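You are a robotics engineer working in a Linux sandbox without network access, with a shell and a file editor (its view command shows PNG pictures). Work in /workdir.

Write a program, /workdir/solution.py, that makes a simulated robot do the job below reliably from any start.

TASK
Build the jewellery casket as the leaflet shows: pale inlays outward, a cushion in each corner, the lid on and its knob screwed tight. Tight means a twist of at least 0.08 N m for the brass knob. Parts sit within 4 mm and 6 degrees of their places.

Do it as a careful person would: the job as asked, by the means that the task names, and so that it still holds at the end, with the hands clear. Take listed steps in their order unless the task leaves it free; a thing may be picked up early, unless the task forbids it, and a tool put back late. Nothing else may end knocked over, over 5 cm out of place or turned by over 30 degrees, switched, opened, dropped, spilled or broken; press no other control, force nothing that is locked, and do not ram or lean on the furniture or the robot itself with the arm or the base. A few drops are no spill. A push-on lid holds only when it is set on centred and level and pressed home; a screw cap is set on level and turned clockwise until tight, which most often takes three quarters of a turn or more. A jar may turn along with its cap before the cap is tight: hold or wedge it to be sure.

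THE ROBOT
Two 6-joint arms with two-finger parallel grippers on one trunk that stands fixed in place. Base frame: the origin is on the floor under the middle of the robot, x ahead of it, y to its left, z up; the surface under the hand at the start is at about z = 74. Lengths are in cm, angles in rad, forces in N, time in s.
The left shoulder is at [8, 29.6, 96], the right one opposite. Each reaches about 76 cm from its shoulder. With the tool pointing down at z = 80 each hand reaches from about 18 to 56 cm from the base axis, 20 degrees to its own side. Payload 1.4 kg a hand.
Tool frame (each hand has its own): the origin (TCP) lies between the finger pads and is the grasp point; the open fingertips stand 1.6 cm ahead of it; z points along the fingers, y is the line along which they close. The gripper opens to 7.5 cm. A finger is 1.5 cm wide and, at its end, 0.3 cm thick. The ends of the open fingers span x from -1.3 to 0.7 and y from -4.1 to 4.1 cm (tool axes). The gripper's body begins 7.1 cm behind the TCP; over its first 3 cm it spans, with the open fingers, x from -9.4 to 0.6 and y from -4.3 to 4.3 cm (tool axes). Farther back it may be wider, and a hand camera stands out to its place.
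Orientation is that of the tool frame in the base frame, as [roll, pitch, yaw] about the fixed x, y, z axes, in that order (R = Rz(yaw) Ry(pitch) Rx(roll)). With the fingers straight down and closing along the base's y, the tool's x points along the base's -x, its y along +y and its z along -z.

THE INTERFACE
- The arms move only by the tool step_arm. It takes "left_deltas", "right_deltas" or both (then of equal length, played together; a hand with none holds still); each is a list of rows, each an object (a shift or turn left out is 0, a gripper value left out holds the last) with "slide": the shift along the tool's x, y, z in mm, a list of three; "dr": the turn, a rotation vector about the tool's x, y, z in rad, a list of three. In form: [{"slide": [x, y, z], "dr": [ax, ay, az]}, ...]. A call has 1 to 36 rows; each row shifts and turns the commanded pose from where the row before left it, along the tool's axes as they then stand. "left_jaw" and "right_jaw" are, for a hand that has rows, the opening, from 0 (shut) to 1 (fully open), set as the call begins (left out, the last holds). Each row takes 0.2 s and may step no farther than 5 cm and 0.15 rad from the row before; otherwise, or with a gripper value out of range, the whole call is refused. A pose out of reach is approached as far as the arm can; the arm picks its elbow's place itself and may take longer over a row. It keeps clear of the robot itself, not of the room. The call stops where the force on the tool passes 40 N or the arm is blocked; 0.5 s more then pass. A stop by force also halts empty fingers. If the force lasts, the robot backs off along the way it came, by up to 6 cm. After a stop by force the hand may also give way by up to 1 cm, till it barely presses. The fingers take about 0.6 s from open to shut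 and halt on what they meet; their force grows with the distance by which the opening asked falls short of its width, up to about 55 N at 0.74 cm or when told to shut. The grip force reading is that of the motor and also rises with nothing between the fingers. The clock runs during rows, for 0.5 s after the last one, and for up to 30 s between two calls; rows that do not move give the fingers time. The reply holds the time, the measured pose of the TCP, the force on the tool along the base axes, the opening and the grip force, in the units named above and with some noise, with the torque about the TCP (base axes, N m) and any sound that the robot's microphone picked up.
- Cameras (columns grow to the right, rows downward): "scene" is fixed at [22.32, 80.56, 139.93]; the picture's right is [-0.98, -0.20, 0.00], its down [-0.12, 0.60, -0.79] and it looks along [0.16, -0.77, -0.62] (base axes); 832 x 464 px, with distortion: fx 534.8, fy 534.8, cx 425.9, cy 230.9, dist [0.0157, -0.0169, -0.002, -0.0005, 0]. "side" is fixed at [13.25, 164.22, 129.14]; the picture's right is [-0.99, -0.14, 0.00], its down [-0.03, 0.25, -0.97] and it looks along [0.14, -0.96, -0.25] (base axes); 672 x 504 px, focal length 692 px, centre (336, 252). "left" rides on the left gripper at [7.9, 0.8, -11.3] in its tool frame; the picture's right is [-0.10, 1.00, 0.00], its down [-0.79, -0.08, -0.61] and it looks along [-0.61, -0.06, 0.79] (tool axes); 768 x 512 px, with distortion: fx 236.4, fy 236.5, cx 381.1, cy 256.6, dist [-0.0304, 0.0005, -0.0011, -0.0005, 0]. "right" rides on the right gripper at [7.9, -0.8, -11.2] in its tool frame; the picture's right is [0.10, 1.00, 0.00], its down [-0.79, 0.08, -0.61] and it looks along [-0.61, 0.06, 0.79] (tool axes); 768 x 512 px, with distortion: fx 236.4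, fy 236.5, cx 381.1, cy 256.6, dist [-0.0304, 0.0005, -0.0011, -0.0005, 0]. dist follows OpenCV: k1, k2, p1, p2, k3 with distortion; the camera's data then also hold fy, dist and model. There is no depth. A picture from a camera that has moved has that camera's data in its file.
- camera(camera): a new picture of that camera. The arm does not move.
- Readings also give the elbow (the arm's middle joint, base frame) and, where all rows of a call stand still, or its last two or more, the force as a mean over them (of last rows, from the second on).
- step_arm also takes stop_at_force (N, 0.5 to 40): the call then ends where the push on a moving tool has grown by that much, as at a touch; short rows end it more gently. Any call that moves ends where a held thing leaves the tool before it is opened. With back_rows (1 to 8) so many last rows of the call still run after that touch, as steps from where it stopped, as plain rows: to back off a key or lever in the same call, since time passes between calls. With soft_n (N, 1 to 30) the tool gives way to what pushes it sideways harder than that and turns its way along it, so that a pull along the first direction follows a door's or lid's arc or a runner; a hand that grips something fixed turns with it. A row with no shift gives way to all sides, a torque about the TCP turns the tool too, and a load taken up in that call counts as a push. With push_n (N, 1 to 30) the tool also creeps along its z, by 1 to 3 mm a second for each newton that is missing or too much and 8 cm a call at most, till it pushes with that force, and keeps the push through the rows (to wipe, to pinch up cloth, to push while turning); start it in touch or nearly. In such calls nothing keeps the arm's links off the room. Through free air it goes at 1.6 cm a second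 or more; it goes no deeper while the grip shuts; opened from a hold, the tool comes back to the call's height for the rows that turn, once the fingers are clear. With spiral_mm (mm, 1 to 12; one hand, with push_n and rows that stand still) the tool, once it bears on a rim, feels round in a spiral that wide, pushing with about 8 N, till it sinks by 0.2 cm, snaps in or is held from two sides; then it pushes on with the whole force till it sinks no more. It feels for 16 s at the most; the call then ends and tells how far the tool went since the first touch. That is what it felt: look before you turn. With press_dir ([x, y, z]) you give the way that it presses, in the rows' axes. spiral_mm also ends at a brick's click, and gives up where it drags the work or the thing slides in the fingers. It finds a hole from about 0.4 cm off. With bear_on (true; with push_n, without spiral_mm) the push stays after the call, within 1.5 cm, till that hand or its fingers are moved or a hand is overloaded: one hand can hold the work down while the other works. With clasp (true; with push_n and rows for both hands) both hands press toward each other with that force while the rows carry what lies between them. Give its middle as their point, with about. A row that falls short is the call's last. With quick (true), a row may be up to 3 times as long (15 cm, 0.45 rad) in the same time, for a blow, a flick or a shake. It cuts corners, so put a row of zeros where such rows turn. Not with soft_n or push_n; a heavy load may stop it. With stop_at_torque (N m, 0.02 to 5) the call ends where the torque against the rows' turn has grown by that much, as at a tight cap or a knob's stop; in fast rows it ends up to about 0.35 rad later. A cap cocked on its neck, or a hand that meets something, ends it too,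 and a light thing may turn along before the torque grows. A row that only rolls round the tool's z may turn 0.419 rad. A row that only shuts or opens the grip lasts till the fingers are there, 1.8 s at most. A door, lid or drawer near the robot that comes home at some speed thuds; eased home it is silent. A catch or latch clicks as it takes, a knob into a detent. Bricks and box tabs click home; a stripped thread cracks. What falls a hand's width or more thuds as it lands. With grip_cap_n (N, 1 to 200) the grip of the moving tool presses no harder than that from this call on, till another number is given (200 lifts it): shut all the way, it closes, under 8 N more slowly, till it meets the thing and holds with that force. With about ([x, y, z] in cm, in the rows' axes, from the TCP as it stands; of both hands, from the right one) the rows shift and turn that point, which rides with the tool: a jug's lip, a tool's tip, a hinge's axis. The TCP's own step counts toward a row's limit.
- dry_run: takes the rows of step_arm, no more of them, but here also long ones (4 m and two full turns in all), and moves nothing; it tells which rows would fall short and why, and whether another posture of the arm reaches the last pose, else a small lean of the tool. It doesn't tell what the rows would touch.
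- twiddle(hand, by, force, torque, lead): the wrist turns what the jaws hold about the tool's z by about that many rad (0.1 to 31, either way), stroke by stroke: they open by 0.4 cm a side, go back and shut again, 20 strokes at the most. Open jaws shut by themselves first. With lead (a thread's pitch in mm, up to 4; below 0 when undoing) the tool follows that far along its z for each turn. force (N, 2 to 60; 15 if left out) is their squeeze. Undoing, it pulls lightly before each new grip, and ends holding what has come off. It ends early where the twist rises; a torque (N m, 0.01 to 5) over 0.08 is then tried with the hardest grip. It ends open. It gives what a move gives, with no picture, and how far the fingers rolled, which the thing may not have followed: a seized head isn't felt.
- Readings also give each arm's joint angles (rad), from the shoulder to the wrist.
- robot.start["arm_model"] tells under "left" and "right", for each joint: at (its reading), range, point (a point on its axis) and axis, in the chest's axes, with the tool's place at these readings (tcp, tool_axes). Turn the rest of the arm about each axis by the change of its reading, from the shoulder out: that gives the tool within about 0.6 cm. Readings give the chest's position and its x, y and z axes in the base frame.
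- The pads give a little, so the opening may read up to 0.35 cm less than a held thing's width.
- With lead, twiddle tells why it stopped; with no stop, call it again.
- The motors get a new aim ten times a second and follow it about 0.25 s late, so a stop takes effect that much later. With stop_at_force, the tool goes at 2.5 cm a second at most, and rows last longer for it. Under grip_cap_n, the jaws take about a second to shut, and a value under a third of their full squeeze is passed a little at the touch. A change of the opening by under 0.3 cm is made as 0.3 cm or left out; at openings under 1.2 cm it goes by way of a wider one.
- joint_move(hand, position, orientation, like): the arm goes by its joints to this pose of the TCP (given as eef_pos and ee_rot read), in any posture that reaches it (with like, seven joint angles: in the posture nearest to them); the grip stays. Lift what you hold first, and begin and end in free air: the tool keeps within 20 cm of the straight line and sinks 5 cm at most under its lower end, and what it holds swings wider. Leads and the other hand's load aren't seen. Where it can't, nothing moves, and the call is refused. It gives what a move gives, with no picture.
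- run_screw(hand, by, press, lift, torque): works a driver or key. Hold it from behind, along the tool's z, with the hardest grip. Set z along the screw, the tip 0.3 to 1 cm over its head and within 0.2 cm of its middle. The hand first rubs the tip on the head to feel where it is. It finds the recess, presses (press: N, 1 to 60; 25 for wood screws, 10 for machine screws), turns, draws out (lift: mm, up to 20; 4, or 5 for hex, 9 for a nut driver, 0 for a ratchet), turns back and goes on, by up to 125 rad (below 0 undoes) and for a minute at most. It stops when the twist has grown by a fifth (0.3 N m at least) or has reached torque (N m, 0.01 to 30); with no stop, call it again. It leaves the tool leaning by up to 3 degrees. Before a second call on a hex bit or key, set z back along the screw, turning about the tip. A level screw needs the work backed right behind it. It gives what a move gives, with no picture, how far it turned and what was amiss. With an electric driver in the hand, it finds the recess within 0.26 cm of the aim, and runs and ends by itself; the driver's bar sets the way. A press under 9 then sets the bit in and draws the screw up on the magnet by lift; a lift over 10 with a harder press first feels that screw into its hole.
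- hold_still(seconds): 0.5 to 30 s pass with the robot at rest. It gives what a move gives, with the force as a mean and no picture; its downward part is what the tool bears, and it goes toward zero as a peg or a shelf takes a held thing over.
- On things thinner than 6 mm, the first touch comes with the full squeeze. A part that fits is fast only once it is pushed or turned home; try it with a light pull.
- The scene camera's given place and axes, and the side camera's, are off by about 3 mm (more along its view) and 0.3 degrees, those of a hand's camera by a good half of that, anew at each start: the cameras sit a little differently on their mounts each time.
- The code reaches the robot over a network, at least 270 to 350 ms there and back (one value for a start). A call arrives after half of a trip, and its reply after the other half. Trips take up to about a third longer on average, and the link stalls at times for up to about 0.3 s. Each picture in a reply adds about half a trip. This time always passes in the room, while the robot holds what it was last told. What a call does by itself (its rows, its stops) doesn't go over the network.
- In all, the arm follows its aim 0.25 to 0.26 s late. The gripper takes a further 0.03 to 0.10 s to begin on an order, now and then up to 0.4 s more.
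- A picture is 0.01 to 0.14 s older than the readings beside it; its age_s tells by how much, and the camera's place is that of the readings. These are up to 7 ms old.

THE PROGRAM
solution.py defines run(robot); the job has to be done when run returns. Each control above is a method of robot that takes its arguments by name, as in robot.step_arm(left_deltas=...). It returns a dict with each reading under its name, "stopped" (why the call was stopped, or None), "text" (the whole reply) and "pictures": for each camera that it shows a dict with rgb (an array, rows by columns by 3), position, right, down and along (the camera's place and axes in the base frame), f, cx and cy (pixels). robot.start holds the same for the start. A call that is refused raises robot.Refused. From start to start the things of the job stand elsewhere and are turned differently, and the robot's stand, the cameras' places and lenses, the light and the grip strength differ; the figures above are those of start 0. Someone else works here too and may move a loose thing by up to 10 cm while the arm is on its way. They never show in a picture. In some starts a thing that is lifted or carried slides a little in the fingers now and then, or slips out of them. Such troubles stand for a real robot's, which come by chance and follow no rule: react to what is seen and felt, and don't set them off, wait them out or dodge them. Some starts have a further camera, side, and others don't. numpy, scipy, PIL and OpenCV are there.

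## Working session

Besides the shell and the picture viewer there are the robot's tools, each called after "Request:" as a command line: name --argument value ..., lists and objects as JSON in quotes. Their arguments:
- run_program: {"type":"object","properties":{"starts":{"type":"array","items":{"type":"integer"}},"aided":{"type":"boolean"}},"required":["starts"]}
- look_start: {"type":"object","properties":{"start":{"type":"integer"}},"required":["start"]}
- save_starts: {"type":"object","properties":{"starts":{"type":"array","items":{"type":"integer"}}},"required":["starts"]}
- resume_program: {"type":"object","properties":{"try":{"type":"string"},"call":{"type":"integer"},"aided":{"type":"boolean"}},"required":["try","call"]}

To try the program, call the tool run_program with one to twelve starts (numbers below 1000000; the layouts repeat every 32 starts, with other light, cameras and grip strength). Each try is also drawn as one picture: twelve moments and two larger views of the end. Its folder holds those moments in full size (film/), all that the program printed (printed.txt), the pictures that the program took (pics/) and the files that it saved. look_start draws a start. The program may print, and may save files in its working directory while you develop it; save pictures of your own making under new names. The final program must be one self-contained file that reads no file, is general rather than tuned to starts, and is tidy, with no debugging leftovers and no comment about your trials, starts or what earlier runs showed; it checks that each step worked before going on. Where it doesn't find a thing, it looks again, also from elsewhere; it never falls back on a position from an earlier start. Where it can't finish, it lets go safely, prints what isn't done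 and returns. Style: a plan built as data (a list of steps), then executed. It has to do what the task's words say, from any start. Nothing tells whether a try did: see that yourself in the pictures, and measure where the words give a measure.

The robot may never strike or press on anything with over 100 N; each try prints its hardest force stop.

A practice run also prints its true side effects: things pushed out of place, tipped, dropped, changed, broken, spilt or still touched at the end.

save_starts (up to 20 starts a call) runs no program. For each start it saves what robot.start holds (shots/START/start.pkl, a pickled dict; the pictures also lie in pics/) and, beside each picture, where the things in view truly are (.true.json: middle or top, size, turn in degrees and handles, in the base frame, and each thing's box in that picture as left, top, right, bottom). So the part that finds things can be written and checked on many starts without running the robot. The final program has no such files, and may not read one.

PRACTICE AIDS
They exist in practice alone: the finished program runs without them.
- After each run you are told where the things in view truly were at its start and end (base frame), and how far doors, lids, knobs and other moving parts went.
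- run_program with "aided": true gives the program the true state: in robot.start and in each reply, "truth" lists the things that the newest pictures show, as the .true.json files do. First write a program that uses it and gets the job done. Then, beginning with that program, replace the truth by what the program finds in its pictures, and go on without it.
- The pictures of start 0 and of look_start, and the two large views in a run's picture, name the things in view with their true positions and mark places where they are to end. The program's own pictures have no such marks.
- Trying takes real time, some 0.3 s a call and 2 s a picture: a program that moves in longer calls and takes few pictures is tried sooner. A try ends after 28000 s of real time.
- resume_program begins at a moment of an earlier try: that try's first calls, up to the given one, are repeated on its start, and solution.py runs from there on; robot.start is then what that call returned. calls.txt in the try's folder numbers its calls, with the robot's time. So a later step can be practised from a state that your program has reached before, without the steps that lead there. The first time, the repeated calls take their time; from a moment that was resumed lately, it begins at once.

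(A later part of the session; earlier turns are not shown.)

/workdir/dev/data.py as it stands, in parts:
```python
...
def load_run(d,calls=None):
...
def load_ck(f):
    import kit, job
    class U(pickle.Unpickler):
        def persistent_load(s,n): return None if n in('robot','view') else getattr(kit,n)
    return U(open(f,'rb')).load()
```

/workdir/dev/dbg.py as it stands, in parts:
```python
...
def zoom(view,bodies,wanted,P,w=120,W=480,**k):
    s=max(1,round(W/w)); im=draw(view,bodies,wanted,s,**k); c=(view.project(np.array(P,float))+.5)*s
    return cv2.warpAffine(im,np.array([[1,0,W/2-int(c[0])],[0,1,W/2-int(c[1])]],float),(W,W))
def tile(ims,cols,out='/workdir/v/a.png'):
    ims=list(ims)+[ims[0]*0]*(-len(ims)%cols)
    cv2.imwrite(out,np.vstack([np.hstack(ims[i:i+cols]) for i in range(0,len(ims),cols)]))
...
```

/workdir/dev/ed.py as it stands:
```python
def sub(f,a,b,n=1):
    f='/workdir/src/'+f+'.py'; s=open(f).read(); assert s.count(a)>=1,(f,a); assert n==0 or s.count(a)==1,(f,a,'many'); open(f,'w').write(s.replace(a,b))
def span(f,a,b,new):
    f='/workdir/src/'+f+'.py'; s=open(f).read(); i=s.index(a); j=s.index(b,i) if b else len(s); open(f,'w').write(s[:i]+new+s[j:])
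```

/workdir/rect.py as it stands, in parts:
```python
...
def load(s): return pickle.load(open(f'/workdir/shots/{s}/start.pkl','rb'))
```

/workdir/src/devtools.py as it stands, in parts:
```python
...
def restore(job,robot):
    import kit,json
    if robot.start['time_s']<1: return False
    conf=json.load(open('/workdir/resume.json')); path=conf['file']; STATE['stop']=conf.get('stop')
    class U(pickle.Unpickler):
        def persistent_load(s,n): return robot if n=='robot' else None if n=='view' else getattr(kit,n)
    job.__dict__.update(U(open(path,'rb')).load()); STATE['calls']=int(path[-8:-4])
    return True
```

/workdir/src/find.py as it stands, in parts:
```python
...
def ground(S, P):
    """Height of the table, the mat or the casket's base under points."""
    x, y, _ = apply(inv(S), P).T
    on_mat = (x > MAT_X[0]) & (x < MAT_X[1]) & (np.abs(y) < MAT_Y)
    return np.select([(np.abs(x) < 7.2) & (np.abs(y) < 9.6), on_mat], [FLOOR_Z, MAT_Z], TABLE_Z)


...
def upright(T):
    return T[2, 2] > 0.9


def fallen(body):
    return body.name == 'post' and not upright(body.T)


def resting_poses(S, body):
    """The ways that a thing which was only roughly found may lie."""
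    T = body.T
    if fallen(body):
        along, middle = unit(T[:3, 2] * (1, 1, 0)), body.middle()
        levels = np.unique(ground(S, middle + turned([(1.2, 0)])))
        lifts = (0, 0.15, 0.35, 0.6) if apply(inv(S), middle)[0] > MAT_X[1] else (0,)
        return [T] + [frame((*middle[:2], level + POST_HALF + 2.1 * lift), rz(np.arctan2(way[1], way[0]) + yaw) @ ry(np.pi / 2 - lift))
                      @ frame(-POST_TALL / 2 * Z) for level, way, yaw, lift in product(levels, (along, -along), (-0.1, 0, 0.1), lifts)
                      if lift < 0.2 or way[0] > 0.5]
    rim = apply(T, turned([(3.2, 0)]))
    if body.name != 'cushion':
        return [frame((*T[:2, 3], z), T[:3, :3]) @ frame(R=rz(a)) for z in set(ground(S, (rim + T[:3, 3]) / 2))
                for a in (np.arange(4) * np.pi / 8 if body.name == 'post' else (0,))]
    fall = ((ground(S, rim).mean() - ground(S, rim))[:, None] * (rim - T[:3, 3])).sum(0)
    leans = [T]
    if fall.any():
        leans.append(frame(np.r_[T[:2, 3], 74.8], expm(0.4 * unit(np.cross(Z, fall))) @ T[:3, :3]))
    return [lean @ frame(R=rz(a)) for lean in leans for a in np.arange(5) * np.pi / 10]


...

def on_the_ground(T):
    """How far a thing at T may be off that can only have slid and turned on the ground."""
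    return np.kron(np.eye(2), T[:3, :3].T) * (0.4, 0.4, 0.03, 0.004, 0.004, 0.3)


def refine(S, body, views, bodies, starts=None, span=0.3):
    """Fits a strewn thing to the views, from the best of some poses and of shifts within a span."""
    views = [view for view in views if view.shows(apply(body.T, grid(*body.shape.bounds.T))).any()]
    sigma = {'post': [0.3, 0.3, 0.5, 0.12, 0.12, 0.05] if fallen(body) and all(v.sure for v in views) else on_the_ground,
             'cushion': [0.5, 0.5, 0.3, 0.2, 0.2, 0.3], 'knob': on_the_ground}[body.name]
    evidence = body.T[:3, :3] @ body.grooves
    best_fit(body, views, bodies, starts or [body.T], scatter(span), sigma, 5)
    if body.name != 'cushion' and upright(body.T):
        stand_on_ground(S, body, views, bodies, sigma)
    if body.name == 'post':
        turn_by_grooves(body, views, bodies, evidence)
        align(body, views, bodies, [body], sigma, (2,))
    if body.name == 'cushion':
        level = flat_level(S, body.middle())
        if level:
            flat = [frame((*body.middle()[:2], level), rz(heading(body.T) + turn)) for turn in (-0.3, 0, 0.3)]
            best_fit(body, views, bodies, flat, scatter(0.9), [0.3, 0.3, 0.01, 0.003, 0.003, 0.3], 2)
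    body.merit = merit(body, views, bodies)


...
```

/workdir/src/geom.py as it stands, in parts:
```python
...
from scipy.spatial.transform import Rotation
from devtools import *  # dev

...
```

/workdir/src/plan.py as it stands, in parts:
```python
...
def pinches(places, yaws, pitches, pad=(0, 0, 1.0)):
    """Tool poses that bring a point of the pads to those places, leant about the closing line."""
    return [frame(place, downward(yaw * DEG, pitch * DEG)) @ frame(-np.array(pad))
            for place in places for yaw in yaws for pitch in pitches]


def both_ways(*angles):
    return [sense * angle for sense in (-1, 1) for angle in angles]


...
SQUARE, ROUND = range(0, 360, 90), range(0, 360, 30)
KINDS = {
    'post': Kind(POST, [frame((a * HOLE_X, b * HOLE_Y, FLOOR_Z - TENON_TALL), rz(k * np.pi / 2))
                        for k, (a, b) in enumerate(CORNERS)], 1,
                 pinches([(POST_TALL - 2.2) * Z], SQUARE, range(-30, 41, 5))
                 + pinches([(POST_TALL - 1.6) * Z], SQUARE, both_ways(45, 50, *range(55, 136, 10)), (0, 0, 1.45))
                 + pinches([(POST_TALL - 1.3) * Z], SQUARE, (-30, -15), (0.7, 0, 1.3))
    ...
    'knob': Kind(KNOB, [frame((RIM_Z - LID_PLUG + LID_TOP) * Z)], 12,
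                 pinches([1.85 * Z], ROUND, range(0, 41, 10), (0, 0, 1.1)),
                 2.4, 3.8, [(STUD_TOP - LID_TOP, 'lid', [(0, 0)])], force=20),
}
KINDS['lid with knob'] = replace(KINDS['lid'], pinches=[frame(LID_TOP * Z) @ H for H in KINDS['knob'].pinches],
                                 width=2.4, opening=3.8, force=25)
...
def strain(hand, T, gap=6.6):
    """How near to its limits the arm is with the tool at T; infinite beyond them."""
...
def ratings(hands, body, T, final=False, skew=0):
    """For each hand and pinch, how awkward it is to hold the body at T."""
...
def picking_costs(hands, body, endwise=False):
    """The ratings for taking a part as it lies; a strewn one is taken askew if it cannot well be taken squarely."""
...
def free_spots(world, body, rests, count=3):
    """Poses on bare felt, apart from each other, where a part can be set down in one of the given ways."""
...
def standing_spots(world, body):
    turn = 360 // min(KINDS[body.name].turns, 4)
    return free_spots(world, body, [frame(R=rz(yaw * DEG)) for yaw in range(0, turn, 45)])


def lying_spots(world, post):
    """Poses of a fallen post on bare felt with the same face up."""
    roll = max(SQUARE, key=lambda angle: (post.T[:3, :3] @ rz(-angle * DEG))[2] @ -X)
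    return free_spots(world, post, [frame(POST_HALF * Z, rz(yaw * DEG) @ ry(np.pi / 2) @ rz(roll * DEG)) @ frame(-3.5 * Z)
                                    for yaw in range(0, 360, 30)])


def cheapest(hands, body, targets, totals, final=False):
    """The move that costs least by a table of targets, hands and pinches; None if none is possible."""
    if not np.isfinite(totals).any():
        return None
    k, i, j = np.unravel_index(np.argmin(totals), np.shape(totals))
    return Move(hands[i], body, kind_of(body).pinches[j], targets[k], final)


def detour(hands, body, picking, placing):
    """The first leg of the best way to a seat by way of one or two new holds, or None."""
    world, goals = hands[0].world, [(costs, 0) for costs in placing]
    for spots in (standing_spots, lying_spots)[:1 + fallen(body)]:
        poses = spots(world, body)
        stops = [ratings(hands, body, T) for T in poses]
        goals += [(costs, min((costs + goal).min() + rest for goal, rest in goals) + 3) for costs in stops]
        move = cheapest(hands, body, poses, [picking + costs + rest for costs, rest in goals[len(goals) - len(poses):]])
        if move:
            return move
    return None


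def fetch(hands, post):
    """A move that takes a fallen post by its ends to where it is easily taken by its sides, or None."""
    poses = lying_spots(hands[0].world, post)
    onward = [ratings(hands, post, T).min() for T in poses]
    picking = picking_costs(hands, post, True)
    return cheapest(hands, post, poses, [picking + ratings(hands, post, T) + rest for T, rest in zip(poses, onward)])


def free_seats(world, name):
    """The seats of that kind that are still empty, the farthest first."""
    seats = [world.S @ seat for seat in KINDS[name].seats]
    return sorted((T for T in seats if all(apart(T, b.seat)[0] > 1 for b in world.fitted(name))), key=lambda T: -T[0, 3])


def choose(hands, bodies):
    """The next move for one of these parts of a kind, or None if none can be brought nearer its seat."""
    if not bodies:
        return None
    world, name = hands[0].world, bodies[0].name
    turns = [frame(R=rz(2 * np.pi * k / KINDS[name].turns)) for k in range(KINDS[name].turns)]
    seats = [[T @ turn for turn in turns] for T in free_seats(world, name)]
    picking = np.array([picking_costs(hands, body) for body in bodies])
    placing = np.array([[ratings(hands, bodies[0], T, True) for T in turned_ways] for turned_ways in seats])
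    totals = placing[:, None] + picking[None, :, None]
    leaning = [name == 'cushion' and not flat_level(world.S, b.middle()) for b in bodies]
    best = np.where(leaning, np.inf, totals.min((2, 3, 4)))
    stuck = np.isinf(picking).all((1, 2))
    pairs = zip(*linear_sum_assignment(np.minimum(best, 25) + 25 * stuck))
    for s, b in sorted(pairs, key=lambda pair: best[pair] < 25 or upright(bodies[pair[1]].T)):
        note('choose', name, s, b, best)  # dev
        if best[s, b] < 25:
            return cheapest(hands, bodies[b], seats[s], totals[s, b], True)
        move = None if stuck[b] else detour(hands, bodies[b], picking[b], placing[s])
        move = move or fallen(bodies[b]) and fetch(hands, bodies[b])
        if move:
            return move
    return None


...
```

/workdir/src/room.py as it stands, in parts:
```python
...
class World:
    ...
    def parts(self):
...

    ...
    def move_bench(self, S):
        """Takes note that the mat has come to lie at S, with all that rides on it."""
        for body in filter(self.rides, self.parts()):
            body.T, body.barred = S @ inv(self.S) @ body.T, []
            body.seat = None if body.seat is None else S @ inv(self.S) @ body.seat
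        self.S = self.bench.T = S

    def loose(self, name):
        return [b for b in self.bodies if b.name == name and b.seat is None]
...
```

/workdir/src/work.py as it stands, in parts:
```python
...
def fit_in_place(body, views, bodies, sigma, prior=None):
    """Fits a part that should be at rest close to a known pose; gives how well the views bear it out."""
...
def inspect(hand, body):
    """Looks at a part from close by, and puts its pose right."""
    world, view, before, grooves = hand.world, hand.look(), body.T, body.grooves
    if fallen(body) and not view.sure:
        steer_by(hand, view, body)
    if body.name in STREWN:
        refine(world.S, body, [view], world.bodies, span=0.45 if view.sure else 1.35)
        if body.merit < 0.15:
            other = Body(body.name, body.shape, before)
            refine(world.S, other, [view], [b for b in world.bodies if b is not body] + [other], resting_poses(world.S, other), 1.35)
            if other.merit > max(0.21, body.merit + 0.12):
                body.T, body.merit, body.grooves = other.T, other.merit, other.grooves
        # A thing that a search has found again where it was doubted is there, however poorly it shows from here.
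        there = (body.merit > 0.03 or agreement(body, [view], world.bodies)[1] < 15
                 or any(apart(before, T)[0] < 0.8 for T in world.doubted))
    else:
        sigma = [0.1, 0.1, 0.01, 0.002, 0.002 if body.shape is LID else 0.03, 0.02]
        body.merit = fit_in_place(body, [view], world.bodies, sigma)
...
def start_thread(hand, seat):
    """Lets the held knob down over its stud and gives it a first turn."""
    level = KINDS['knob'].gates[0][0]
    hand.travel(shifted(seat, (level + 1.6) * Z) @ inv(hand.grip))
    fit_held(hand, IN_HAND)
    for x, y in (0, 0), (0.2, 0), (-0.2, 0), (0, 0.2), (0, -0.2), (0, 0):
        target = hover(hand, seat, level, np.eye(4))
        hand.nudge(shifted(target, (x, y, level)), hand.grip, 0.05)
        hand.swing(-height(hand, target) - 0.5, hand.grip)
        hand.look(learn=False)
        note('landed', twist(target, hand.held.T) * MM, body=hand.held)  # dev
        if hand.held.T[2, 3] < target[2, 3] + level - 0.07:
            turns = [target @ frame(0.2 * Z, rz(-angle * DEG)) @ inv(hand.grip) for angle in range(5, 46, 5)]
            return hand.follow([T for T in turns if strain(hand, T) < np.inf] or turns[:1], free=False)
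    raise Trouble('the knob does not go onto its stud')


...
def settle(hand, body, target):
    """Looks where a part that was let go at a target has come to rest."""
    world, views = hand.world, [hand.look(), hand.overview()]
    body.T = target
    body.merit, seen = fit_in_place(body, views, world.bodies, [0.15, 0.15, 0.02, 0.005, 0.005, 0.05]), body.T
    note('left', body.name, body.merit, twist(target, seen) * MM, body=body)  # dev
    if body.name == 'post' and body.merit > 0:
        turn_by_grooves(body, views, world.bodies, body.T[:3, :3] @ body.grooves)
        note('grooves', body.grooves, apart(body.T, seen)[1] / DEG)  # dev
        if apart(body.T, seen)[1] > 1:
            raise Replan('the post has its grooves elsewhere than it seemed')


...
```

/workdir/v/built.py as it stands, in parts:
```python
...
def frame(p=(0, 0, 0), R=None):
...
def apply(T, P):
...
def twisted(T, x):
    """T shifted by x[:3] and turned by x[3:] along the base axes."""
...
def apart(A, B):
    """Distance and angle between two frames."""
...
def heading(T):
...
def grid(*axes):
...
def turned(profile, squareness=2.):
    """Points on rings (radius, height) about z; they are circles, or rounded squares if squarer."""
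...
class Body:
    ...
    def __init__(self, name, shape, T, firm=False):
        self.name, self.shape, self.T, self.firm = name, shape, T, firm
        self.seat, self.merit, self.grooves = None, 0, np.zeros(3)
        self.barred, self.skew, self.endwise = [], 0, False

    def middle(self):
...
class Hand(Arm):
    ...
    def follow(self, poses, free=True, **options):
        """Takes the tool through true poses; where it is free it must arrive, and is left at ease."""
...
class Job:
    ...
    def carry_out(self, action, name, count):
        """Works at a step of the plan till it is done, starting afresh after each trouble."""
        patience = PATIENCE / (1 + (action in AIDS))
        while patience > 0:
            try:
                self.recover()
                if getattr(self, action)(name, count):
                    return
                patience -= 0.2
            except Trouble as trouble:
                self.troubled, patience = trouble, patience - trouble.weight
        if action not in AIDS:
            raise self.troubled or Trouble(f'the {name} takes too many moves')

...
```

```bash
cd /workdir; grep -n "TROUBLE\|GIVEUP\|CRASH\|DONE\|CHECKPOINT\|move \|inspect\|steered\|held\|left post" runs/036_start4020/notes.txt | cut -c1-220 | head -60
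```

```text
1:[263] CHECKPOINT post
3:[263] move left [70.85 18.52 75.01] [34.52 14.98 75.99] False 0.0 tool [ -0.  -40.   57.8]
8:[268] steered 0.354 [ 1.15 -1.53 -9.99 -0.41  0.07  0.34]
9:[268] inspect post True 0.358 [-0.86 -1.    0.  ] 134 [ 0.1  -0.04 -0.03 -0.04 -0.01  0.14]
13:[271] steered 0.281 [-1.37 -0.5  -0.51  0.    0.    0.06]
14:[271] inspect post True 0.312 [-1. -1.  0.] 133 [ 0.19 -0.07 -0.02  0.04 -0.    0.44]
23:[279] held 0.251 [-0.99  0.08 -0.45 -0.03 -0.02  0.21]
27:[283] held 0.288 [ 0.05  0.04 -0.02  0.03 -0.03  0.02]
34:[293] left post 0.383 [-0.22 -0.35 -0.34  0.61 -0.3  -0.14]
36:[293] CHECKPOINT post
38:[293] move left [31.86 16.62 75.96] [32.4  12.81 75.99] False 0.0 tool [  0.  -15.   -2.2]
43:[299] inspect post True 0.44 [-1. -1. -0.] 91 [-0.65 -1.17 -0.32 -2.38  0.66 -0.07]
46:[302] inspect post True 0.449 [-1. -1.  0.] 89 [-0.45 -0.36 -0.53  0.16  0.9  -0.37]
55:[310] held 0.241 [-0.31  0.12  0.1   0.09 -0.03 -0.18]
59:[314] held 0.081 [-0.16  0.08 -0.13 -0.01  0.01  0.01]
66:[324] left post 0.456 [-1.43  0.1  -0.81 -0.05 -1.71 -0.01]
68:[324] CHECKPOINT post
70:[324] move right [32.14  9.7  75.91] [ 35.4  -13.32  75.99] False 0.0 tool [ 0.  -5.  -2.2]
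76:[331] inspect post True 0.451 [-1. -1. -0.] 91 [ 0.2   0.94 -0.27  0.3  -0.02  0.15]
79:[334] inspect post True 0.429 [-1. -1.  0.] 92 [-0.07 -0.2   0.21 -0.58  0.77 -0.29]
88:[344] held 0.208 [-0.19  0.09 -0.19 -0.06  0.06  0.22]
92:[348] held 0.404 [ 0.04 -0.    0.    0.    0.08  0.  ]
99:[359] left post 0.465 [-0.9   0.07 -0.35 -0.02 -0.41  0.03]
101:[359] CHECKPOINT post
103:[359] move right [ 35.19 -16.44  75.96] [ 35.4  -13.32  75.99] False 0.0 tool [ 0.   0.  -2.2]
108:[363] inspect post True 0.457 [-1. -1. -0.] 98 [-0.34  0.25  1.15  1.01 -0.9   0.27]
111:[366] inspect post True 0.446 [-0.99 -1.    0.  ] 93 [ 0.4  -0.6  -1.39 -1.16  0.65 -0.26]
120:[375] held 0.426 [-0.2   0.08 -0.12 -0.03  0.01  0.05]
124:[379] held 0.421 [-0.03  0.01  0.03 -0.01 -0.02  0.  ]
131:[388] left post 0.477 [ 0.62  0.05 -0.28  0.01  0.08 -0.  ]
133:[388] CHECKPOINT post
135:[388] move right [ 35.35 -16.44  75.96] [ 35.4  -13.32  75.99] False 0.0 tool [ 0.   0.  -2.2]
140:[392] inspect post True 0.455 [-0.99 -1.   -0.  ] 96 [-0.42  0.4   1.12  1.94 -0.01  0.66]
143:[395] inspect post True 0.451 [-1. -1.  0.] 93 [ 0.56 -0.62 -1.06 -1.56 -0.67 -0.13]
152:[403] held 0.435 [-0.14  0.08 -0.23  0.07  0.02 -0.19]
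156:[407] held 0.429 [-0.01  0.05  0.03  0.01 -0.   -0.03]
163:[416] left post 0.443 [-0.1   0.01 -0.58  0.02 -0.48 -0.11]
165:[416] CHECKPOINT post
167:[416] move right [ 35.27 -16.44  75.93] [ 35.4  -13.32  75.99] False 0.0 tool [ 0.   0.  -2.2]
172:[420] inspect post True 0.453 [-0.98 -1.   -0.  ] 93 [ 0.2   1.69  0.38  1.13  1.17 -0.29]
175:[423] inspect post True 0.451 [-1. -1.  0.] 93 [ 0.34 -0.6  -0.48 -1.52 -1.49 -0.07]
184:[432] held 0.433 [-1.12  0.07 -0.56 -0.07  0.11  0.16]
188:[436] held 0.416 [-0.04 -0.08  0.06 -0.02  0.06  0.02]
195:[445] left post 0.441 [-0.83  0.04 -1.25  0.01 -0.55 -0.03]
197:[445] CHECKPOINT post
199:[445] move right [ 35.2  -16.44  75.86] [ 35.4  -13.32  75.99] False 0.0 tool [ 0.   0.  -2.2]
204:[449] inspect post True 0.453 [-1. -1. -0.] 93 [-0.01  1.5   0.1   0.28  1.06 -0.07]
207:[452] inspect post True 0.449 [-1. -1.  0.] 93 [-0.18 -0.44  0.96  0.2  -1.45  0.54]
216:[460] held 0.433 [-0.13  0.13 -0.11  0.05  0.12 -0.19]
220:[464] held 0.404 [ 0.    0.01 -0.01  0.03  0.04 -0.05]
227:[473] left post 0.461 [-0.63  0.04 -0.64  0.02 -0.69 -0.12]
229:[473] CHECKPOINT post
231:[473] move right [ 35.21 -16.44  75.92] [ 35.4  -13.32  75.99] False 0.0 tool [ 0.   0.  -2.2]
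236:[477] inspect post True 0.452 [-0.99 -1.   -0.  ] 94 [ 0.07  0.93  0.19  0.28  1.04 -0.41]
239:[480] inspect post True 0.447 [-1. -1.  0.] 93 [ 0.33 -0.55 -0.06 -0.46 -1.43  0.19]
248:[488] held 0.428 [-0.17  0.11 -0.08 -0.01  0.18 -0.16]
252:[492] held 0.43 [-0.03 -0.    0.03  0.01  0.09 -0.05]
259:[501] left post 0.472 [-0.54  0.07 -0.63  0.02 -0.34 -0.09]
261:[501] CHECKPOINT post
263:[501] move right [ 35.22 -16.44  75.93] [ 35.4  -13.32  75.99] False 0.0 tool [ 0.   0.  -2.2]
```

```bash
cd /workdir/dev; cat > t_tmp.py <<'EOF'
from data import *
from work import *
J=load_ck('../runs/036_start4020/ck%s.pkl'%sys.argv[1]); W,H=J['world'],J['hands']; STATE['quiet']=True
b=W.loose('post')[0]; print('S',W.S[:3,3],'post',b.middle(),b.T[:3,:3].round(2),b.barred)
for o in W.parts(): print(o.name,o.middle().round(1),o.seat is not None)
pk=picking_costs(H,b); seat=free_seats(W,'post')[0]; print('seat',seat[:3,3],heading(seat)/DEG)
pl=ratings(H,b,seat,True)
def sh(c): return [[int(j) for j in np.flatnonzero(np.isfinite(r))] for r in c]
print('pick',sh(pk)); print('place',sh(pl))
for T in standing_spots(W,b):
    c=ratings(H,b,T); print('stand',T[:3,3].round(1),round(heading(T)/DEG),'from pick',(c+pk).min().round(1),'to seat',(c+pl).min().round(1))
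st=[ratings(H,b,T) for T in standing_spots(W,b)]
for T in lying_spots(W,b):
    c=ratings(H,b,T); r=((c+pk).min(),(c+pl).min(),min((c+s).min() for s in st))
    if min(r[1:])<np.inf: print('lie',apply(T,3.1*Z).round(1),T[:3,2].round(1),T[:3,0].round(1),np.round(r,1))
EOF
time python t_tmp.py 0359
```

```text
S [43.032  2.896  0.   ] post [ 35.195 -16.439  75.956] [[-1.    0.01 -0.04]
 [ 0.04 -0.   -1.  ]
 [-0.01 -1.    0.  ]] []
long panel [52.4 27.1 77.6] False
long panel [48.1 27.2 77.6] False
short panel [43.8 27.4 77.6] False
short panel [39.5 27.6 77.6] False
long divider [35.2 27.7 76.8] False
cross divider [30.9 27.9 76.8] False
cross divider [26.6 28.  76.8] False
lid [ 45.8 -22.2  77.1] False
cushion [ 33.3 -24.8  76.5] False
cushion [ 29.1 -17.1  76.5] False
cushion [28.1 -9.9 76.5] False
cushion [ 28.8 -32.6  76.5] False
knob [36.5 -9.3 76.3] False
post [37.1 -4.9 78.6] True
post [48.2 -5.3 78.6] True
post [37.7 11.1 78.6] True
post [ 35.2 -16.4  76. ] False
seat [48.935 10.675 75.45 ] -2.2010529576849067
pick [[186, 187, 188], [97, 98, 99, 126, 127, 128, 129, 130, 131, 132, 133, 159, 162]]
place [[6, 7, 8, 9, 10, 11, 12, 13, 14, 16, 17, 18, 19, 20, 21, 22, 23, 48, 49, 50, 51, 52, 53, 54, 55, 56, 57, 58, 59, 71, 137, 150, 151], [13, 14, 28, 71]]
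stand [40.1 17.5 75.1] -2 from pick inf to seat 1.0
stand [ 26.  -24.   75.1] -2 from pick inf to seat 4.0
stand [ 35.4 -14.3  75.1] -2 from pick inf to seat 2.2
stand [39.6 17.5 75.1] 43 from pick inf to seat 0.9
stand [ 26.  -24.   75.1] 43 from pick inf to seat inf
stand [ 34.9 -14.3  75.1] 43 from pick inf to seat 2.0
stand [40.1 17.5 75.1] 88 from pick inf to seat 0.9
stand [ 26.  -24.   75.1] 88 from pick inf to seat 4.5
stand [ 35.4 -14.3  75.1] 88 from pick inf to seat 1.9
stand [39.6 17.5 75.1] 133 from pick inf to seat 1.5
stand [ 26.  -24.   75.1] 133 from pick 20.4 to seat inf
stand [ 34.9 -14.3  75.1] 133 from pick inf to seat 2.8
stand [40.1 17.5 75.1] 178 from pick inf to seat 2.3
stand [ 26.  -24.   75.1] 178 from pick 22.9 to seat inf
stand [ 35.4 -14.3  75.1] 178 from pick inf to seat inf
stand [39.6 17.5 75.1] -137 from pick inf to seat 2.2
stand [ 26.  -24.   75.1] -137 from pick inf to seat inf
stand [ 34.9 -14.3  75.1] -137 from pick inf to seat 4.7
stand [40.1 17.5 75.1] -92 from pick inf to seat 1.4
stand [ 26.  -24.   75.1] -92 from pick inf to seat 4.3
stand [ 35.4 -14.3  75.1] -92 from pick inf to seat 3.2
stand [39.6 17.5 75.1] -47 from pick inf to seat 1.4
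stand [ 26.  -24.   75.1] -47 from pick inf to seat inf
stand [ 34.9 -14.3  75.1] -47 from pick inf to seat 2.4
lie [ 25.7 -25.3  76. ] [0.5 0.8 0. ] [ 0.8 -0.5  0. ] [ 3.9  inf 16.8]
lie [31.9 -0.1 76. ] [0. 1. 0.] [ 1. -0.  0.] [ 4.7  inf 14.4]
lie [ 34.7 -13.5  76. ] [-0.8  0.5  0. ] [0.5 0.8 0. ] [ 2.2  inf 20.8]
lie [41.5 17.  76. ] [-1.  0.  0.] [0. 1. 0.] [ 6.9  inf 13.4]
lie [ 35.3 -16.4  76. ] [-0. -1.  0.] [-1.  0.  0.] [ 2.1  inf 17.2]
real	0m21.236s
user	0m20.853s
sys	0m0.153s
```

```bash
cd /workdir/dev; cat > e_tmp.py <<'EOF'
from ed import *
span('plan',"def detour(","def free_seats(",'''def detour(hands, body, picking, placing):
    """The first leg of the best way to a seat by way of new holds on spots that were not tried yet, or None."""
    world, goals = hands[0].world, [(costs, 0) for costs in placing]
    for spots in (standing_spots, lying_spots)[:1 + fallen(body)]:
        poses = [T for T in spots(world, body) if all(np.any(np.array(apart(T, old)) > (1.5, 0.2)) for old in body.stops)]
        stops = [ratings(hands, body, T) for T in poses]
        for _ in range(2):
            rests = [min((costs + goal).min() + rest for goal, rest in goals) + 5 for costs in stops]
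            goals += zip(stops, rests)
        move = cheapest(hands, body, poses, [picking + costs + rest for costs, rest in zip(stops, rests)])
        if move:
            return move
    if body.name == 'post' and fallen(body):
        picking = picking_costs(hands, body, endwise=True)
        return cheapest(hands, body, poses, [picking + ratings(hands, body, T) + rest for T, rest in zip(poses, rests)])
    return None


''')
sub('plan',"""        move = None if stuck[b] else detour(hands, bodies[b], picking[b], placing[s])
        move = move or fallen(bodies[b]) and fetch(hands, bodies[b])
""","""        move = (fallen(bodies[b]) or not stuck[b]) and detour(hands, bodies[b], picking[b], placing[s])
""")
sub('plan',"both_ways(45, 50, *range(55, 136, 10))","both_ways(45, 50, 55, 60, *range(65, 136, 10))")
sub('solid',"self.barred, self.skew, self.endwise = [], 0, False","self.barred, self.stops, self.skew, self.endwise = [], [], 0, False")
sub('room',"body.T, body.barred = S @ inv(self.S) @ body.T, []","body.T, body.barred, body.stops = S @ inv(self.S) @ body.T, [], []")
sub('work',"""    body.T = target
    body.merit, seen = fit_in_place(body, views, world.bodies, [0.15, 0.15, 0.02, 0.005, 0.005, 0.05]), body.T
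""","""    body.T = target
    body.stops.append(target)
    body.merit, seen = fit_in_place(body, views, world.bodies, on_the_ground(target, 0.15, 0.05)), body.T
""")
sub('find',"def on_the_ground(T):","def on_the_ground(T, shift=0.4, turn=0.3):")
sub('find',"(0.4, 0.4, 0.03, 0.004, 0.004, 0.3)","(shift, shift, 0.025, 0.004, 0.004, turn)")
sub('job',"patience -= 0.2","patience -= 0.3")
s=open('/workdir/dev/data.py').read()
s=s.replace("    return U(open(f,'rb')).load()","    J=U(open(f,'rb')).load()\n    for b in J['world'].bodies: b.__dict__.setdefault('stops',[])\n    return J")
open('/workdir/dev/data.py','w').write(s)
sub('devtools',"    return True","    for b in job.world.bodies: b.__dict__.setdefault('stops',[])\n    return True")
EOF
python e_tmp.py; cat > sim.py <<'EOF'
"""sim.py ck name: plays the planner's moves from a checkpoint, with small placing errors."""
from data import *
from work import *
J=load_ck(sys.argv[1]); W,H=J['world'],J['hands']; STATE['quiet']=True; rng=np.random.default_rng(int(sys.argv[3]) if len(sys.argv)>3 else 0)
for b in W.bodies: b.barred=[]
for k in range(8):
    t=time.time(); m=choose(H,W.loose(sys.argv[2]))
    if not m: print('none'); break
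    print(m.hand.side,m.body.middle().round(1),'->',apply(m.target,m.body.shape.bounds.mean(0)).round(1),m.target[:3,2].round(1),m.final,m.body.endwise,'%.0fs'%(time.time()-t),flush=True)
    m.body.T=m.target if m.final else twisted(m.target,rng.normal(size=6)*(.08,.08,.02,.002,.002,.01)); m.body.stops.append(m.target)
    if m.final: m.body.seat=m.target
    if not W.loose(sys.argv[2]): break
EOF
(python sim.py ../runs/036_start4020/ck0263.pkl post > /tmp/a.txt &  python sim.py ../runs/036_start4020/ck0359.pkl post; wait; echo; cat /tmp/a.txt)
```

```text
right [ 35.2 -16.4  76. ] -> [ 26.  -24.   78.2] [0. 0. 1.] False False 8s
right [ 26.  -24.   78.2] -> [ 35.4 -14.3  78.2] [0. 0. 1.] False False 8s
left [ 35.5 -14.2  78.2] -> [48.9 10.7 78.6] [0. 0. 1.] True False 1s

left [70.8 18.5 75. ] -> [31.9 16.6 76. ] [-0.8  0.5  0. ] False True 17s
left [31.9 16.6 76. ] -> [41.4 17.  76. ] [-1.  0.  0.] False False 13s
right [41.6 17.  76. ] -> [ 26.  -24.   78.2] [0. 0. 1.] False False 8s
right [ 25.8 -24.   78.2] -> [ 35.4 -14.3  78.2] [0. 0. 1.] False False 8s
left [ 35.4 -14.2  78.2] -> [48.9 10.7 78.6] [0. 0. 1.] True False 1s
```

```bash
cd /workdir; awk -F'[][]' '$2>=1125 && $2<=1215' runs/034_start4021/notes.txt | grep -v "follow\|candidate\|scene" | cut -c1-200 | head -50; grep -l "slipped from" runs/*/notes.txt | head -20; grep -h "TEXT" runs/03*/notes.txt | cut -d' ' -f3- | cut -c1-110 | sed 's/[0-9.]\+/N/g' | sort | uniq -c | sort -rn | head -20
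```

```text
[1126] look right 0.93 474 [-0.57  0.2   1.33  0.06 -0.28 -0.07]
[1126] inspect lid True 0.486 [0. 0. 0.] 151 [ 0.09 -0.03 -0.03 -0.02  0.03 -0.04]
[1129] look right 0.85 330 [ 0.03 -0.1   0.54  0.01  0.04 -0.03]
[1129] inspect lid True 0.472 [0. 0. 0.] 143 [ 0.03  0.03 -0.03  0.01  0.01  0.07]
[1130] nudged 0.2 hover 3.481
[1133] look right 0.84 316 [ 0.63 -0.21  1.24  0.05 -0.15 -0.04]
[1134] jaw 0 200 -> 0.33 52.3
[1138] look right 0.93 338 [ 0.02  0.1  -0.72 -0.01  0.1   0.08]
[1139] held 0.469 [-0.15  0.42 -0.25  0.32  0.49  0.14]
[1142] look right 0.91 496 [-0.81  0.48 -0.35  0.03 -0.09  0.09]
[1143] held 0.306 [-0.07  0.08 -0.43  0.09 -0.41 -0.08]
[1143] insert lid lean 0.0 q [ 0.72  0.95  0.63  1.22 -0.02  0.2 ]
[1145] slipped right [0.67 0.63 0.15]
[1145] look right 0.9 545 [ 0.49 -0.62  0.64 -0.04 -0.04 -0.03]
[1146] held 0.424 [ 0.15 -0.08  0.07 -0.29  0.17  0.11]
[1146] aim post [ 0.04 -0.02 -0.31  0.17 -0.28  0.3  -0.6  -0.25] -0.136
[1153] nudged 1.0 1.0 0.9 1.0 1.6 1.1 0.9 0.6 hover 5.849
[1155] look right 0.92 595 [ 0.37 -0.52  0.01 -0.01 -0.09 -0.12]
[1155] landed wish [-0.03  0.02 -0.01] seen [-0.32 -0.57 -5.06 -0.32  1.15 -0.15] read [-0.74 -0.04 -5.07]
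[1156] sink -0.45 0.13 [12.6  8.8  0.5]
[1157] look right 0.92 562 [ 0.04 -0.24 -0.79  0.16  0.06 -0.06]
[1157] pushed 0.0
[1157] sunk 0 0.378 [-0.11 -0.25  0.38  0.25  0.06 -0.08]
[1159] jaw 1.3 200 -> 1.33 0.0
[1161] slipped right [-1.19 -0.96 -0.4 ]
[1161] look right 0.93 622 [ 0.15  0.21  0.03  0.04 -0.06 -0.06]
[1162] lid 0.438 0.438 [-0.41 -0.39  0.13  0.16  0.33 -0.09]
[1162] CHECKPOINT knob
[1162] choose knob 0 0 [[1.83]]
[1162] move right [ 38.15 -17.45  76.35] [45.46  4.01 82.36] True 0.0 tool [  0.  -20.   59.9]
[1164] rebase [-1.31  4.68 -7.86  5.9   1.17 -0.5 ]
[1167] look right 0.93 485 [ 0.77 -0.16  0.38 -0.01 -0.25 -0.01]
[1167] inspect knob True 0.367 [0. 0. 0.] 65 [-0.5 -1.2  0.   0.   0.   0. ]
[1170] look right 0.94 417 [-0.08 -0.31  0.26  0.12  0.12 -0.  ]
[1170] inspect knob True 0.386 [0. 0. 0.] 76 [-0.5  0.3  0.   0.   0.   0. ]
[1171] nudged 0.5 hover 0.549
[1172] look right 0.96 346 [ 0.33 -0.46  0.58  0.09 -0.01  0.03]
[1173] jaw 0 20 -> 2.37 16.0
[1176] TEXT ['stopped in row 10 (right hand): the held thing left the tool; the commanded pose is now the measured one']
[1176] TROUBLE the right arm was stopped: stopped in row 10 (right hand): the held thing left the tool; the commanded pose is now the measured one
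[1178] rebase [ 1.72  0.19  1.6  -0.58  0.01 -0.12]
[1178] TROUBLE the knob has slipped from the fingers
[1179] CHECKPOINT knob
[1185] look right 0.82 226 [-0.8   0.28  0.46  0.15 -0.11 -0.  ]
[1188] look right 0.93 286 [-0.18  0.45  0.53 -0.04  0.21 -0.05]
[1191] look right 0.85 235 [-0.41  0.72  0.01 -0.05 -0.11  0.09]
[1194] look right 0.87 542 [ 0.17  0.71  0.39 -0.06 -0.07 -0.04]
[1199] look left 0.92 679 [-1.12  0.9   1.15 -0.06 -0.07 -0.01]
[1202] look left 0.95 663 [-0.24  0.12  0.95  0.   -0.03 -0.06]
[1205] look left 0.96 630 [-0.88 -1.2   0.37  0.02  0.17 -0.01]
runs/027_start26/notes.txt
runs/034_start4021/notes.txt
   1177 ['stops so far: N, the hardest at N N']
     53 ['stops so far: N']
     17 ["right hand would fall short: row N, N (row N: the arm would meet the robot's body; short by N cm and N
     13 ["left hand would fall short: row N, N (row N: the arm would meet the robot's body; short by N cm and N
      4 ["left hand would fall short: row N (row N: the arm would meet the robot's body; short by N cm and N rad
      3 ["right hand would fall short: row N (row N: the arm would meet the robot's body; short by N cm and N ra
      2 ['stops so far: N, the hardest at N N', 'stopped in row N (left hand): the force on the tool passed its limit
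      2 ['stops so far: N', 'stopped in row N (left hand): the arm was blocked; the commanded pose is now the measured
      2 ['stopped in row N (left hand): the arm was blocked; the commanded pose is now the measured one']
      2 ["right hand would fall short: row N, N, N, N, N, N (row N: the arm would meet the robot's body; short 
      2 ["right hand would fall short: row N, N, N, N (row N: the arm would meet the robot's body; short by N c
      2 ["right hand would fall short: row N (row N: the arm would meet the robot's body; short by N cm and N 
      2 ["left hand would fall short: row N, N, N, N (row N: the arm would meet the robot's body; short by N cm
      2 ["left hand would fall short: row N, N, N (row N: the arm would meet the robot's body; short by N cm and
      1 ['stopped in row N (right hand): the held thing left the tool; the commanded pose is now the measured one']
      1 ['stopped in row N (left hand): the held thing left the tool; the commanded pose is now the measured one']
      1 ["right hand would fall short: row N, N, N, N, N, N, N (row N: the arm would meet the robot's body; sh
      1 ["right hand would fall short: row N, N, N, N, N (row N: the arm would meet the robot's body; short by N
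      1 ["right hand would fall short: row N, N, N (row N: the arm would meet the robot's body; short by N cm an
      1 ["left hand would fall short: row N, N, N, N, N, N, N, N, N (row N: the arm would meet the robot's b
```

```bash
cd /workdir; awk -F'[][]' '$2>=1179' runs/034_start4021/notes.txt | grep  "candidate\|inspect\|TROUBLE\|CHECK\|jaw 0 " | cut -c1-200 | head -40; cat dev/sv2.py
```

```text
[1179] CHECKPOINT knob
[1208] candidate knob 0.412 0.349 [0. 0. 0.] [ -7.16 -19.43  76.28] 1.0 True False
[1215] inspect knob True 0.116 [0. 0. 0.] 66 [-2.1 -5.9  0.   0.   0.   0. ]
[1218] inspect knob True 0.091 [0. 0. 0.] 75 [-3.1 -2.5  0.   0.   0.   0. ]
[1222] jaw 0 20 -> 1.55 15.9
[1223] TROUBLE the fingers did not close on the knob
[1225] CHECKPOINT knob
[1229] inspect knob True 0.141 [0. 0. 0.] 67 [ 6.2 -1.   0.   0.   0.   0. ]
[1232] inspect knob True 0.081 [0. 0. 0.] 75 [-3.  -2.5  0.   0.   0.   0. ]
[1235] jaw 0 20 -> 1.52 16.1
[1236] TROUBLE the fingers did not close on the knob
[1238] CHECKPOINT knob
[1242] inspect knob True 0.181 [0. 0. 0.] 65 [ 5.1 -0.2  0.   0.   0.   0. ]
[1245] inspect knob True 0.087 [0. 0. 0.] 75 [-1.5 -1.5  0.   0.   0.   0. ]
[1249] jaw 0 20 -> 1.48 16.2
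[1250] TROUBLE the fingers did not close on the knob
[1252] CHECKPOINT knob
[1256] inspect knob True 0.168 [0. 0. 0.] 66 [5.8 0.  0.  0.  0.  0. ]
[1259] inspect knob True 0.077 [0. 0. 0.] 75 [-2.7 -3.   0.   0.   0.   0. ]
[1262] jaw 0 20 -> 1.52 16.2
[1263] TROUBLE the fingers did not close on the knob
[1265] CHECKPOINT knob
[1269] inspect knob True 0.173 [0. 0. 0.] 66 [7.2 1.5 0.  0.  0.  0. ]
[1272] inspect knob True 0.063 [0. 0. 0.] 75 [-3.7 -3.7  0.   0.   0.   0. ]
[1275] jaw 0 20 -> 1.52 16.4
[1276] TROUBLE the fingers did not close on the knob
[1278] CHECKPOINT knob
[1282] inspect knob True 0.175 [0. 0. 0.] 66 [5.8 0.8 0.  0.  0.  0. ]
[1285] inspect knob True 0.087 [0. 0. 0.] 75 [-2.4 -2.7  0.   0.   0.   0. ]
[1288] jaw 0 20 -> 1.52 15.8
[1289] TROUBLE the fingers did not close on the knob
[1291] CHECKPOINT mat
[1302] jaw 0 200 -> 2.81 52.9
from sv import *
import kit
for a in sys.argv[1:]:
    d,call=a.split(':'); W,V=survey(d if '_' in d else '031_start'+d,int(call)); name=os.environ.get('NAME','post')
    B=[b for b in W.bodies if b.name!=name or b.seat is not None]; n=STREWN[name]-len(W.fitted(name)); NOTES.clear(); t=time.time()
    F=find_loose(W.S,V,B,name,KINDS[name].shape,n); print(a,len(V),'views',n,'wanted',len(F),'found %.0fs'%(time.time()-t))
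    for c,x,k in NOTES:
        if x[0]=='candidate' and (x[6]<.99 or x[3]<.3): print('   %.2f %.2f'%x[2:4],x[5].round(1),'%.2f'%x[6],x[7],x[8],'TAKEN'*any(np.linalg.norm(apply(inv(W.S),b.middle())-x[5])<.01 for b in F))
```

```bash
cd /workdir/dev; cat > e_tmp.py <<'EOF'
from ed import *
sub('find',"""    return body.name == 'post' and not upright(body.T)
""","""    return body.name in ('post', 'knob') and not upright(body.T)


def lying(shape, place, yaw, lift=0., roll=0.):
    \"\"\"The pose of a post or the knob that lies with its middle over a place on the ground, its top end lifted so far.\"\"\"
    half, tall = shape.P[:, 0].max(), shape.bounds[1, 2]
    return frame(place + (half + 2.1 * lift) * Z, rz(yaw) @ ry(np.pi / 2 - lift) @ rz(roll)) @ frame(-tall / 2 * Z)
""")
span('find',"    T = body.T\n    if fallen(body):","    fall = (",'''    T, middle = body.T, body.middle()
    places = [np.r_[middle[:2], level] for level in np.unique(ground(S, middle + turned([(1.2, 0)])))]
    if body.name == 'post' and fallen(body):
        yaws = np.arctan2(T[1, 2], T[0, 2]) + grid((0, np.pi), (-0.1, 0, 0.1)).sum(1)
        lifts = (0, 0.15, 0.35, 0.6) if apply(inv(S), middle)[0] > MAT_X[1] else (0,)
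        return [T] + [lying(POST, *way) for way in product(places, yaws, lifts) if way[2] < 0.2 or np.cos(way[1]) > 0.5]
    if body.name == 'knob':
        toppled = [lying(KNOB, place, yaw * DEG) for place in places for yaw in range(0, 360, 10) if closely]
        return [frame(place) for place in places] + toppled
    if body.name == 'post':
        return [frame(place, T[:3, :3] @ rz(a)) for place in places for a in np.arange(4) * np.pi / 8]
    rim = apply(T, turned([(3.2, 0)]))
''')
sub('find',"def resting_poses(S, body):\n    \"\"\"The ways that a thing which was only roughly found may lie.\"\"\"","def resting_poses(S, body, closely=False):\n    \"\"\"The ways that a thing which was only roughly found may lie; a toppled knob is told only if seen closely.\"\"\"")
sub('find',"    sigma = {'post': [0.3, 0.3, 0.5, 0.12, 0.12, 0.05] if fallen(body) and all(v.sure for v in views) else on_the_ground,\n             'cushion': [0.5, 0.5, 0.3, 0.2, 0.2, 0.3], 'knob': on_the_ground}[body.name]\n",
"    sigma = [0.5, 0.5, 0.3, 0.2, 0.2, 0.3] if body.name == 'cushion' else on_the_ground\n    if body.name == 'post' and fallen(body) and all(view.sure for view in views):\n        sigma = [0.3, 0.3, 0.5, 0.12, 0.12, 0.05]\n")
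sub('work',"        if body.merit < 0.15:\n            other","        if body.merit < 0.2:\n            other")
sub('work',"resting_poses(world.S, other), 1.35)","resting_poses(world.S, other, True), 1.35)")
EOF
grep -n "ground(S, (rim" ../src/find.py; python e_tmp.py; cat > t_tmp.py <<'EOF'
from data import *
from work import *
J=load_ck('../runs/034_start4021/ck1225.pkl'); W=J['world']; STATE['quiet']=True
L=load_run('034_start4021',lambda c:c in (1167,1170,1215,1218,1229,1232,1256,1259))
b=W.loose('knob')[0]; ims=[]
for v in L['views']:
    b.T=[k for c,a,k in L['notes'] if c==v.call and 'pose' in k][0]['pose']; T0=b.T; t=time.time()
    refine(W.S,b,[v],W.bodies,span=.45); m0=b.merit; b.T=T0
    refine(W.S,b,[v],W.bodies,resting_poses(W.S,b,True),1.35); print(v.call,m0,b.merit,b.middle(),b.T[:3,2],'%.1fs'%(time.time()-t)); ims.append(zoom(v,W.bodies,[b],b.middle(),w=80,W=320))
tile(ims,4)
EOF
python t_tmp.py
```

```text
210:        return [frame((*T[:2, 3], z), T[:3, :3]) @ frame(R=rz(a)) for z in set(ground(S, (rim + T[:3, 3]) / 2))
1167 0.36711675232498286 0.3152844572526126 [ 38.633 -17.57   76.32 ] [-0.94   0.342  0.   ] 1.0s
1170 0.3930877874288942 0.3843676374664327 [ 38.053 -17.54   76.35 ] [0. 0. 1.] 0.8s
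1215 0.11700014226532172 0.3561136884504097 [ 38.327 -16.068  76.32 ] [0.174 0.985 0.   ] 1.0s
1218 0.09122073273861257 0.24424955718921854 [ 38.227 -15.918  76.32 ] [0.174 0.985 0.   ] 0.8s
1229 0.14147404802206456 0.39854592879569356 [ 38.717 -16.348  76.32 ] [0. 1. 0.] 0.8s
1232 0.0805672607082857 0.2765922983872861 [ 38.587 -16.268  76.32 ] [0. 1. 0.] 0.8s
1256 0.17084513605742552 0.36050055852557467 [ 39.387 -16.888  76.32 ] [-0.342  0.94   0.   ] 0.8s
1259 0.07720738795720702 0.3533511699768184 [ 39.287 -16.818  76.32 ] [-0.342  0.94   0.   ] 0.8s
```

View /workdir/v/a.png

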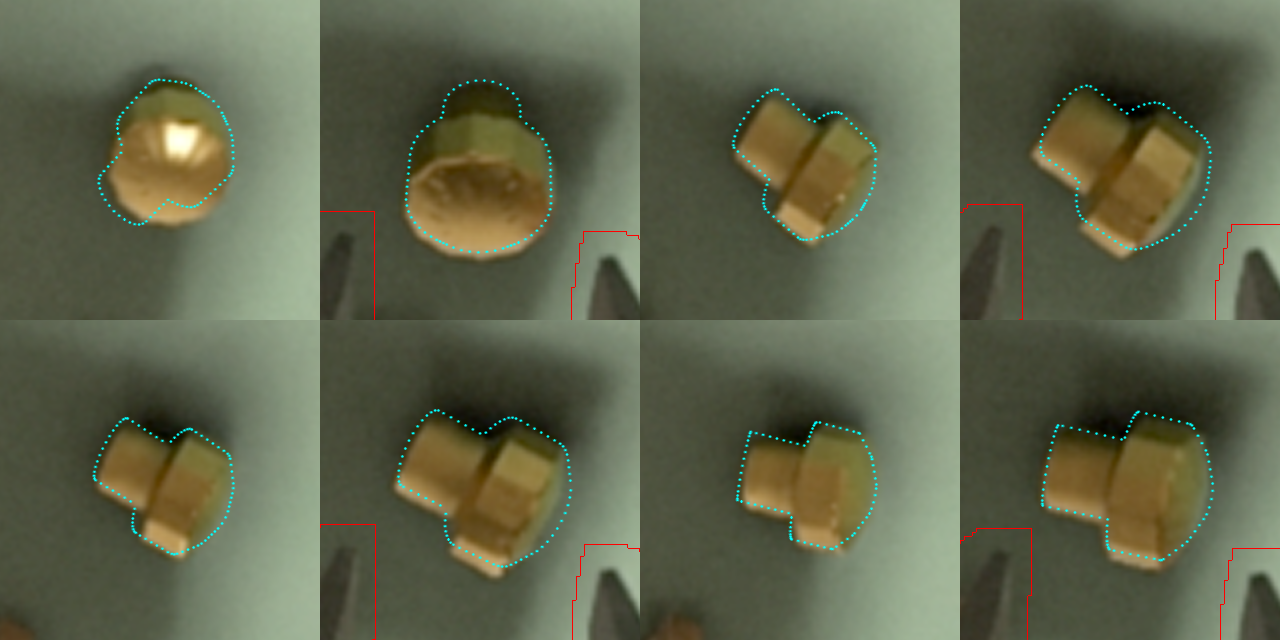

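```bash
cd /workdir/dev; grep -h "inspect knob" ../runs/03[0-4]*/notes.txt | awk '{print $5}' | sort -n | tr '\n' ' '; cat > e_tmp.py <<'EOF'
from ed import *
span('plan',"def lying_spots(","def cheapest(",'''def lying_spots(world, body):
    """Poses of a fallen part on bare felt with the same face up."""
    roll = max(SQUARE, key=lambda angle: (body.T[:3, :3] @ rz(-angle * DEG))[2] @ -X)
    return free_spots(world, body, [lying(body.shape, 0 * Z, yaw * DEG, 0, roll * DEG) for yaw in ROUND])


''')
sub('plan',"""                 pinches([1.85 * Z], ROUND, range(0, 41, 10), (0, 0, 1.1)),
""","""                 BY_THE_KNOB + pinches([1.8 * Z], (0, 180), both_ways(45, 50, 55, 60, 70, 80, 90), (0, 0, 1.1)),
""")
sub('plan',"for H in KINDS['knob'].pinches],","for H in BY_THE_KNOB],")
sub('plan',"KINDS = {\n","BY_THE_KNOB = pinches([1.85 * Z], ROUND, range(0, 41, 10), (0, 0, 1.1))\nKINDS = {\n")
sub('work',"""            return hand.follow([T for T in turns if strain(hand, T) < np.inf] or turns[:1], free=False)""",
"""            return hand.follow([T for T in turns if strain(hand, T) < np.inf and T[2, 2] < -0.74] or turns[:1], free=False)""")
EOF
python e_tmp.py; cat > t_tmp.py <<'EOF'
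from data import *
from work import *
J=load_ck('../runs/034_start4021/ck1225.pkl'); W,H=J['world'],J['hands']; STATE['quiet']=True
b=W.loose('knob')[0]; rng=np.random.default_rng(0)
for yaw in map(int,sys.argv[1:]):
  b.T=lying(KNOB,np.array([38.3,-16.,75.1]),yaw*DEG); b.seat=None; b.stops=[]; print('yaw',yaw)
  for k in range(5):
    t=time.time(); m=choose(H,[b])
    if not m: print('none'); break
    print('  ',m.hand.side,m.body.middle().round(1),'->',apply(m.target,m.body.shape.bounds.mean(0)).round(1),m.target[:3,2].round(1),m.final,round(m.body.skew/DEG),'pick z',(b.T@m.pinch)[:3,2].round(2),'place z',(m.target@m.pinch)[:3,2].round(2),'%.0fs'%(time.time()-t),flush=True)
    b.T=m.target; b.stops.append(m.target)
    if m.final: break
EOF
(python t_tmp.py 0 80 180 > /tmp/a.txt &  python t_tmp.py 130 230 290; wait; cat /tmp/a.txt)
```

```text
0.063 0.077 0.081 0.087 0.087 0.091 0.116 0.141 0.168 0.173 0.175 0.181 0.242 0.254 0.279 0.284 0.295 0.298 0.3 0.305 0.311 0.313 0.335 0.337 0.345 0.35 0.359 0.362 0.365 0.365 0.367 0.367 0.37 0.374 0.378 0.378 0.379 0.381 0.381 0.384 0.384 0.384 0.386 0.387 0.387 0.39 0.393 0.4 0.405 0.41 0.413 0.414 0.414 0.416 0.416 0.416 0.418 0.422 yaw 130
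   right [ 38.3 -16.   76.3] -> [45.5  4.  83.6] [0. 0. 1.] True 0 pick z [ 0.32 -0.38 -0.87] place z [ 0.75  0.43 -0.5 ] 4s
yaw 230
   right [ 38.3 -16.   76.3] -> [ 34.4 -10.   76.3] [ 0.5 -0.9  0. ] False 0 pick z [ 0.11  0.13 -0.98] place z [-0.09  0.15 -0.98] 9s
   right [ 34.4 -10.   76.3] -> [45.5  4.  83.6] [0. 0. 1.] True 0 pick z [-0.29  0.5  -0.82] place z [ 0.41  0.71 -0.57] 4s
yaw 290
   right [ 38.3 -16.   76.3] -> [45.5  4.  83.6] [0. 0. 1.] True 0 pick z [-0.2   0.54 -0.82] place z [ 0.41  0.71 -0.57] 5s
yaw 0
   right [ 38.3 -16.   76.3] -> [45.5  4.  83.6] [0. 0. 1.] True 0 pick z [-0.5   0.   -0.87] place z [ 0.75  0.43 -0.5 ] 4s
yaw 80
   right [ 38.3 -16.   76.3] -> [ 37.4 -19.   76.3] [-0.5  0.9  0. ] False 0 pick z [-0. -0. -1.] place z [-0. -0. -1.] 9s
   right [ 37.4 -19.   76.3] -> [45.5  4.  83.6] [0. 0. 1.] True 0 pick z [ 0.29 -0.5  -0.82] place z [ 0.41  0.71 -0.57] 4s
yaw 180
   left [ 38.3 -16.   76.3] -> [45.5  4.  83.6] [0. 0. 1.] True 0 pick z [ 0.57 -0.   -0.82] place z [ 0.71 -0.41 -0.57] 4s
```

```bash
cd /workdir; echo '{"file": "/workdir/runs/034_start4021/ck1179.pkl"}' > resume.json
```

```text
(no output)
```

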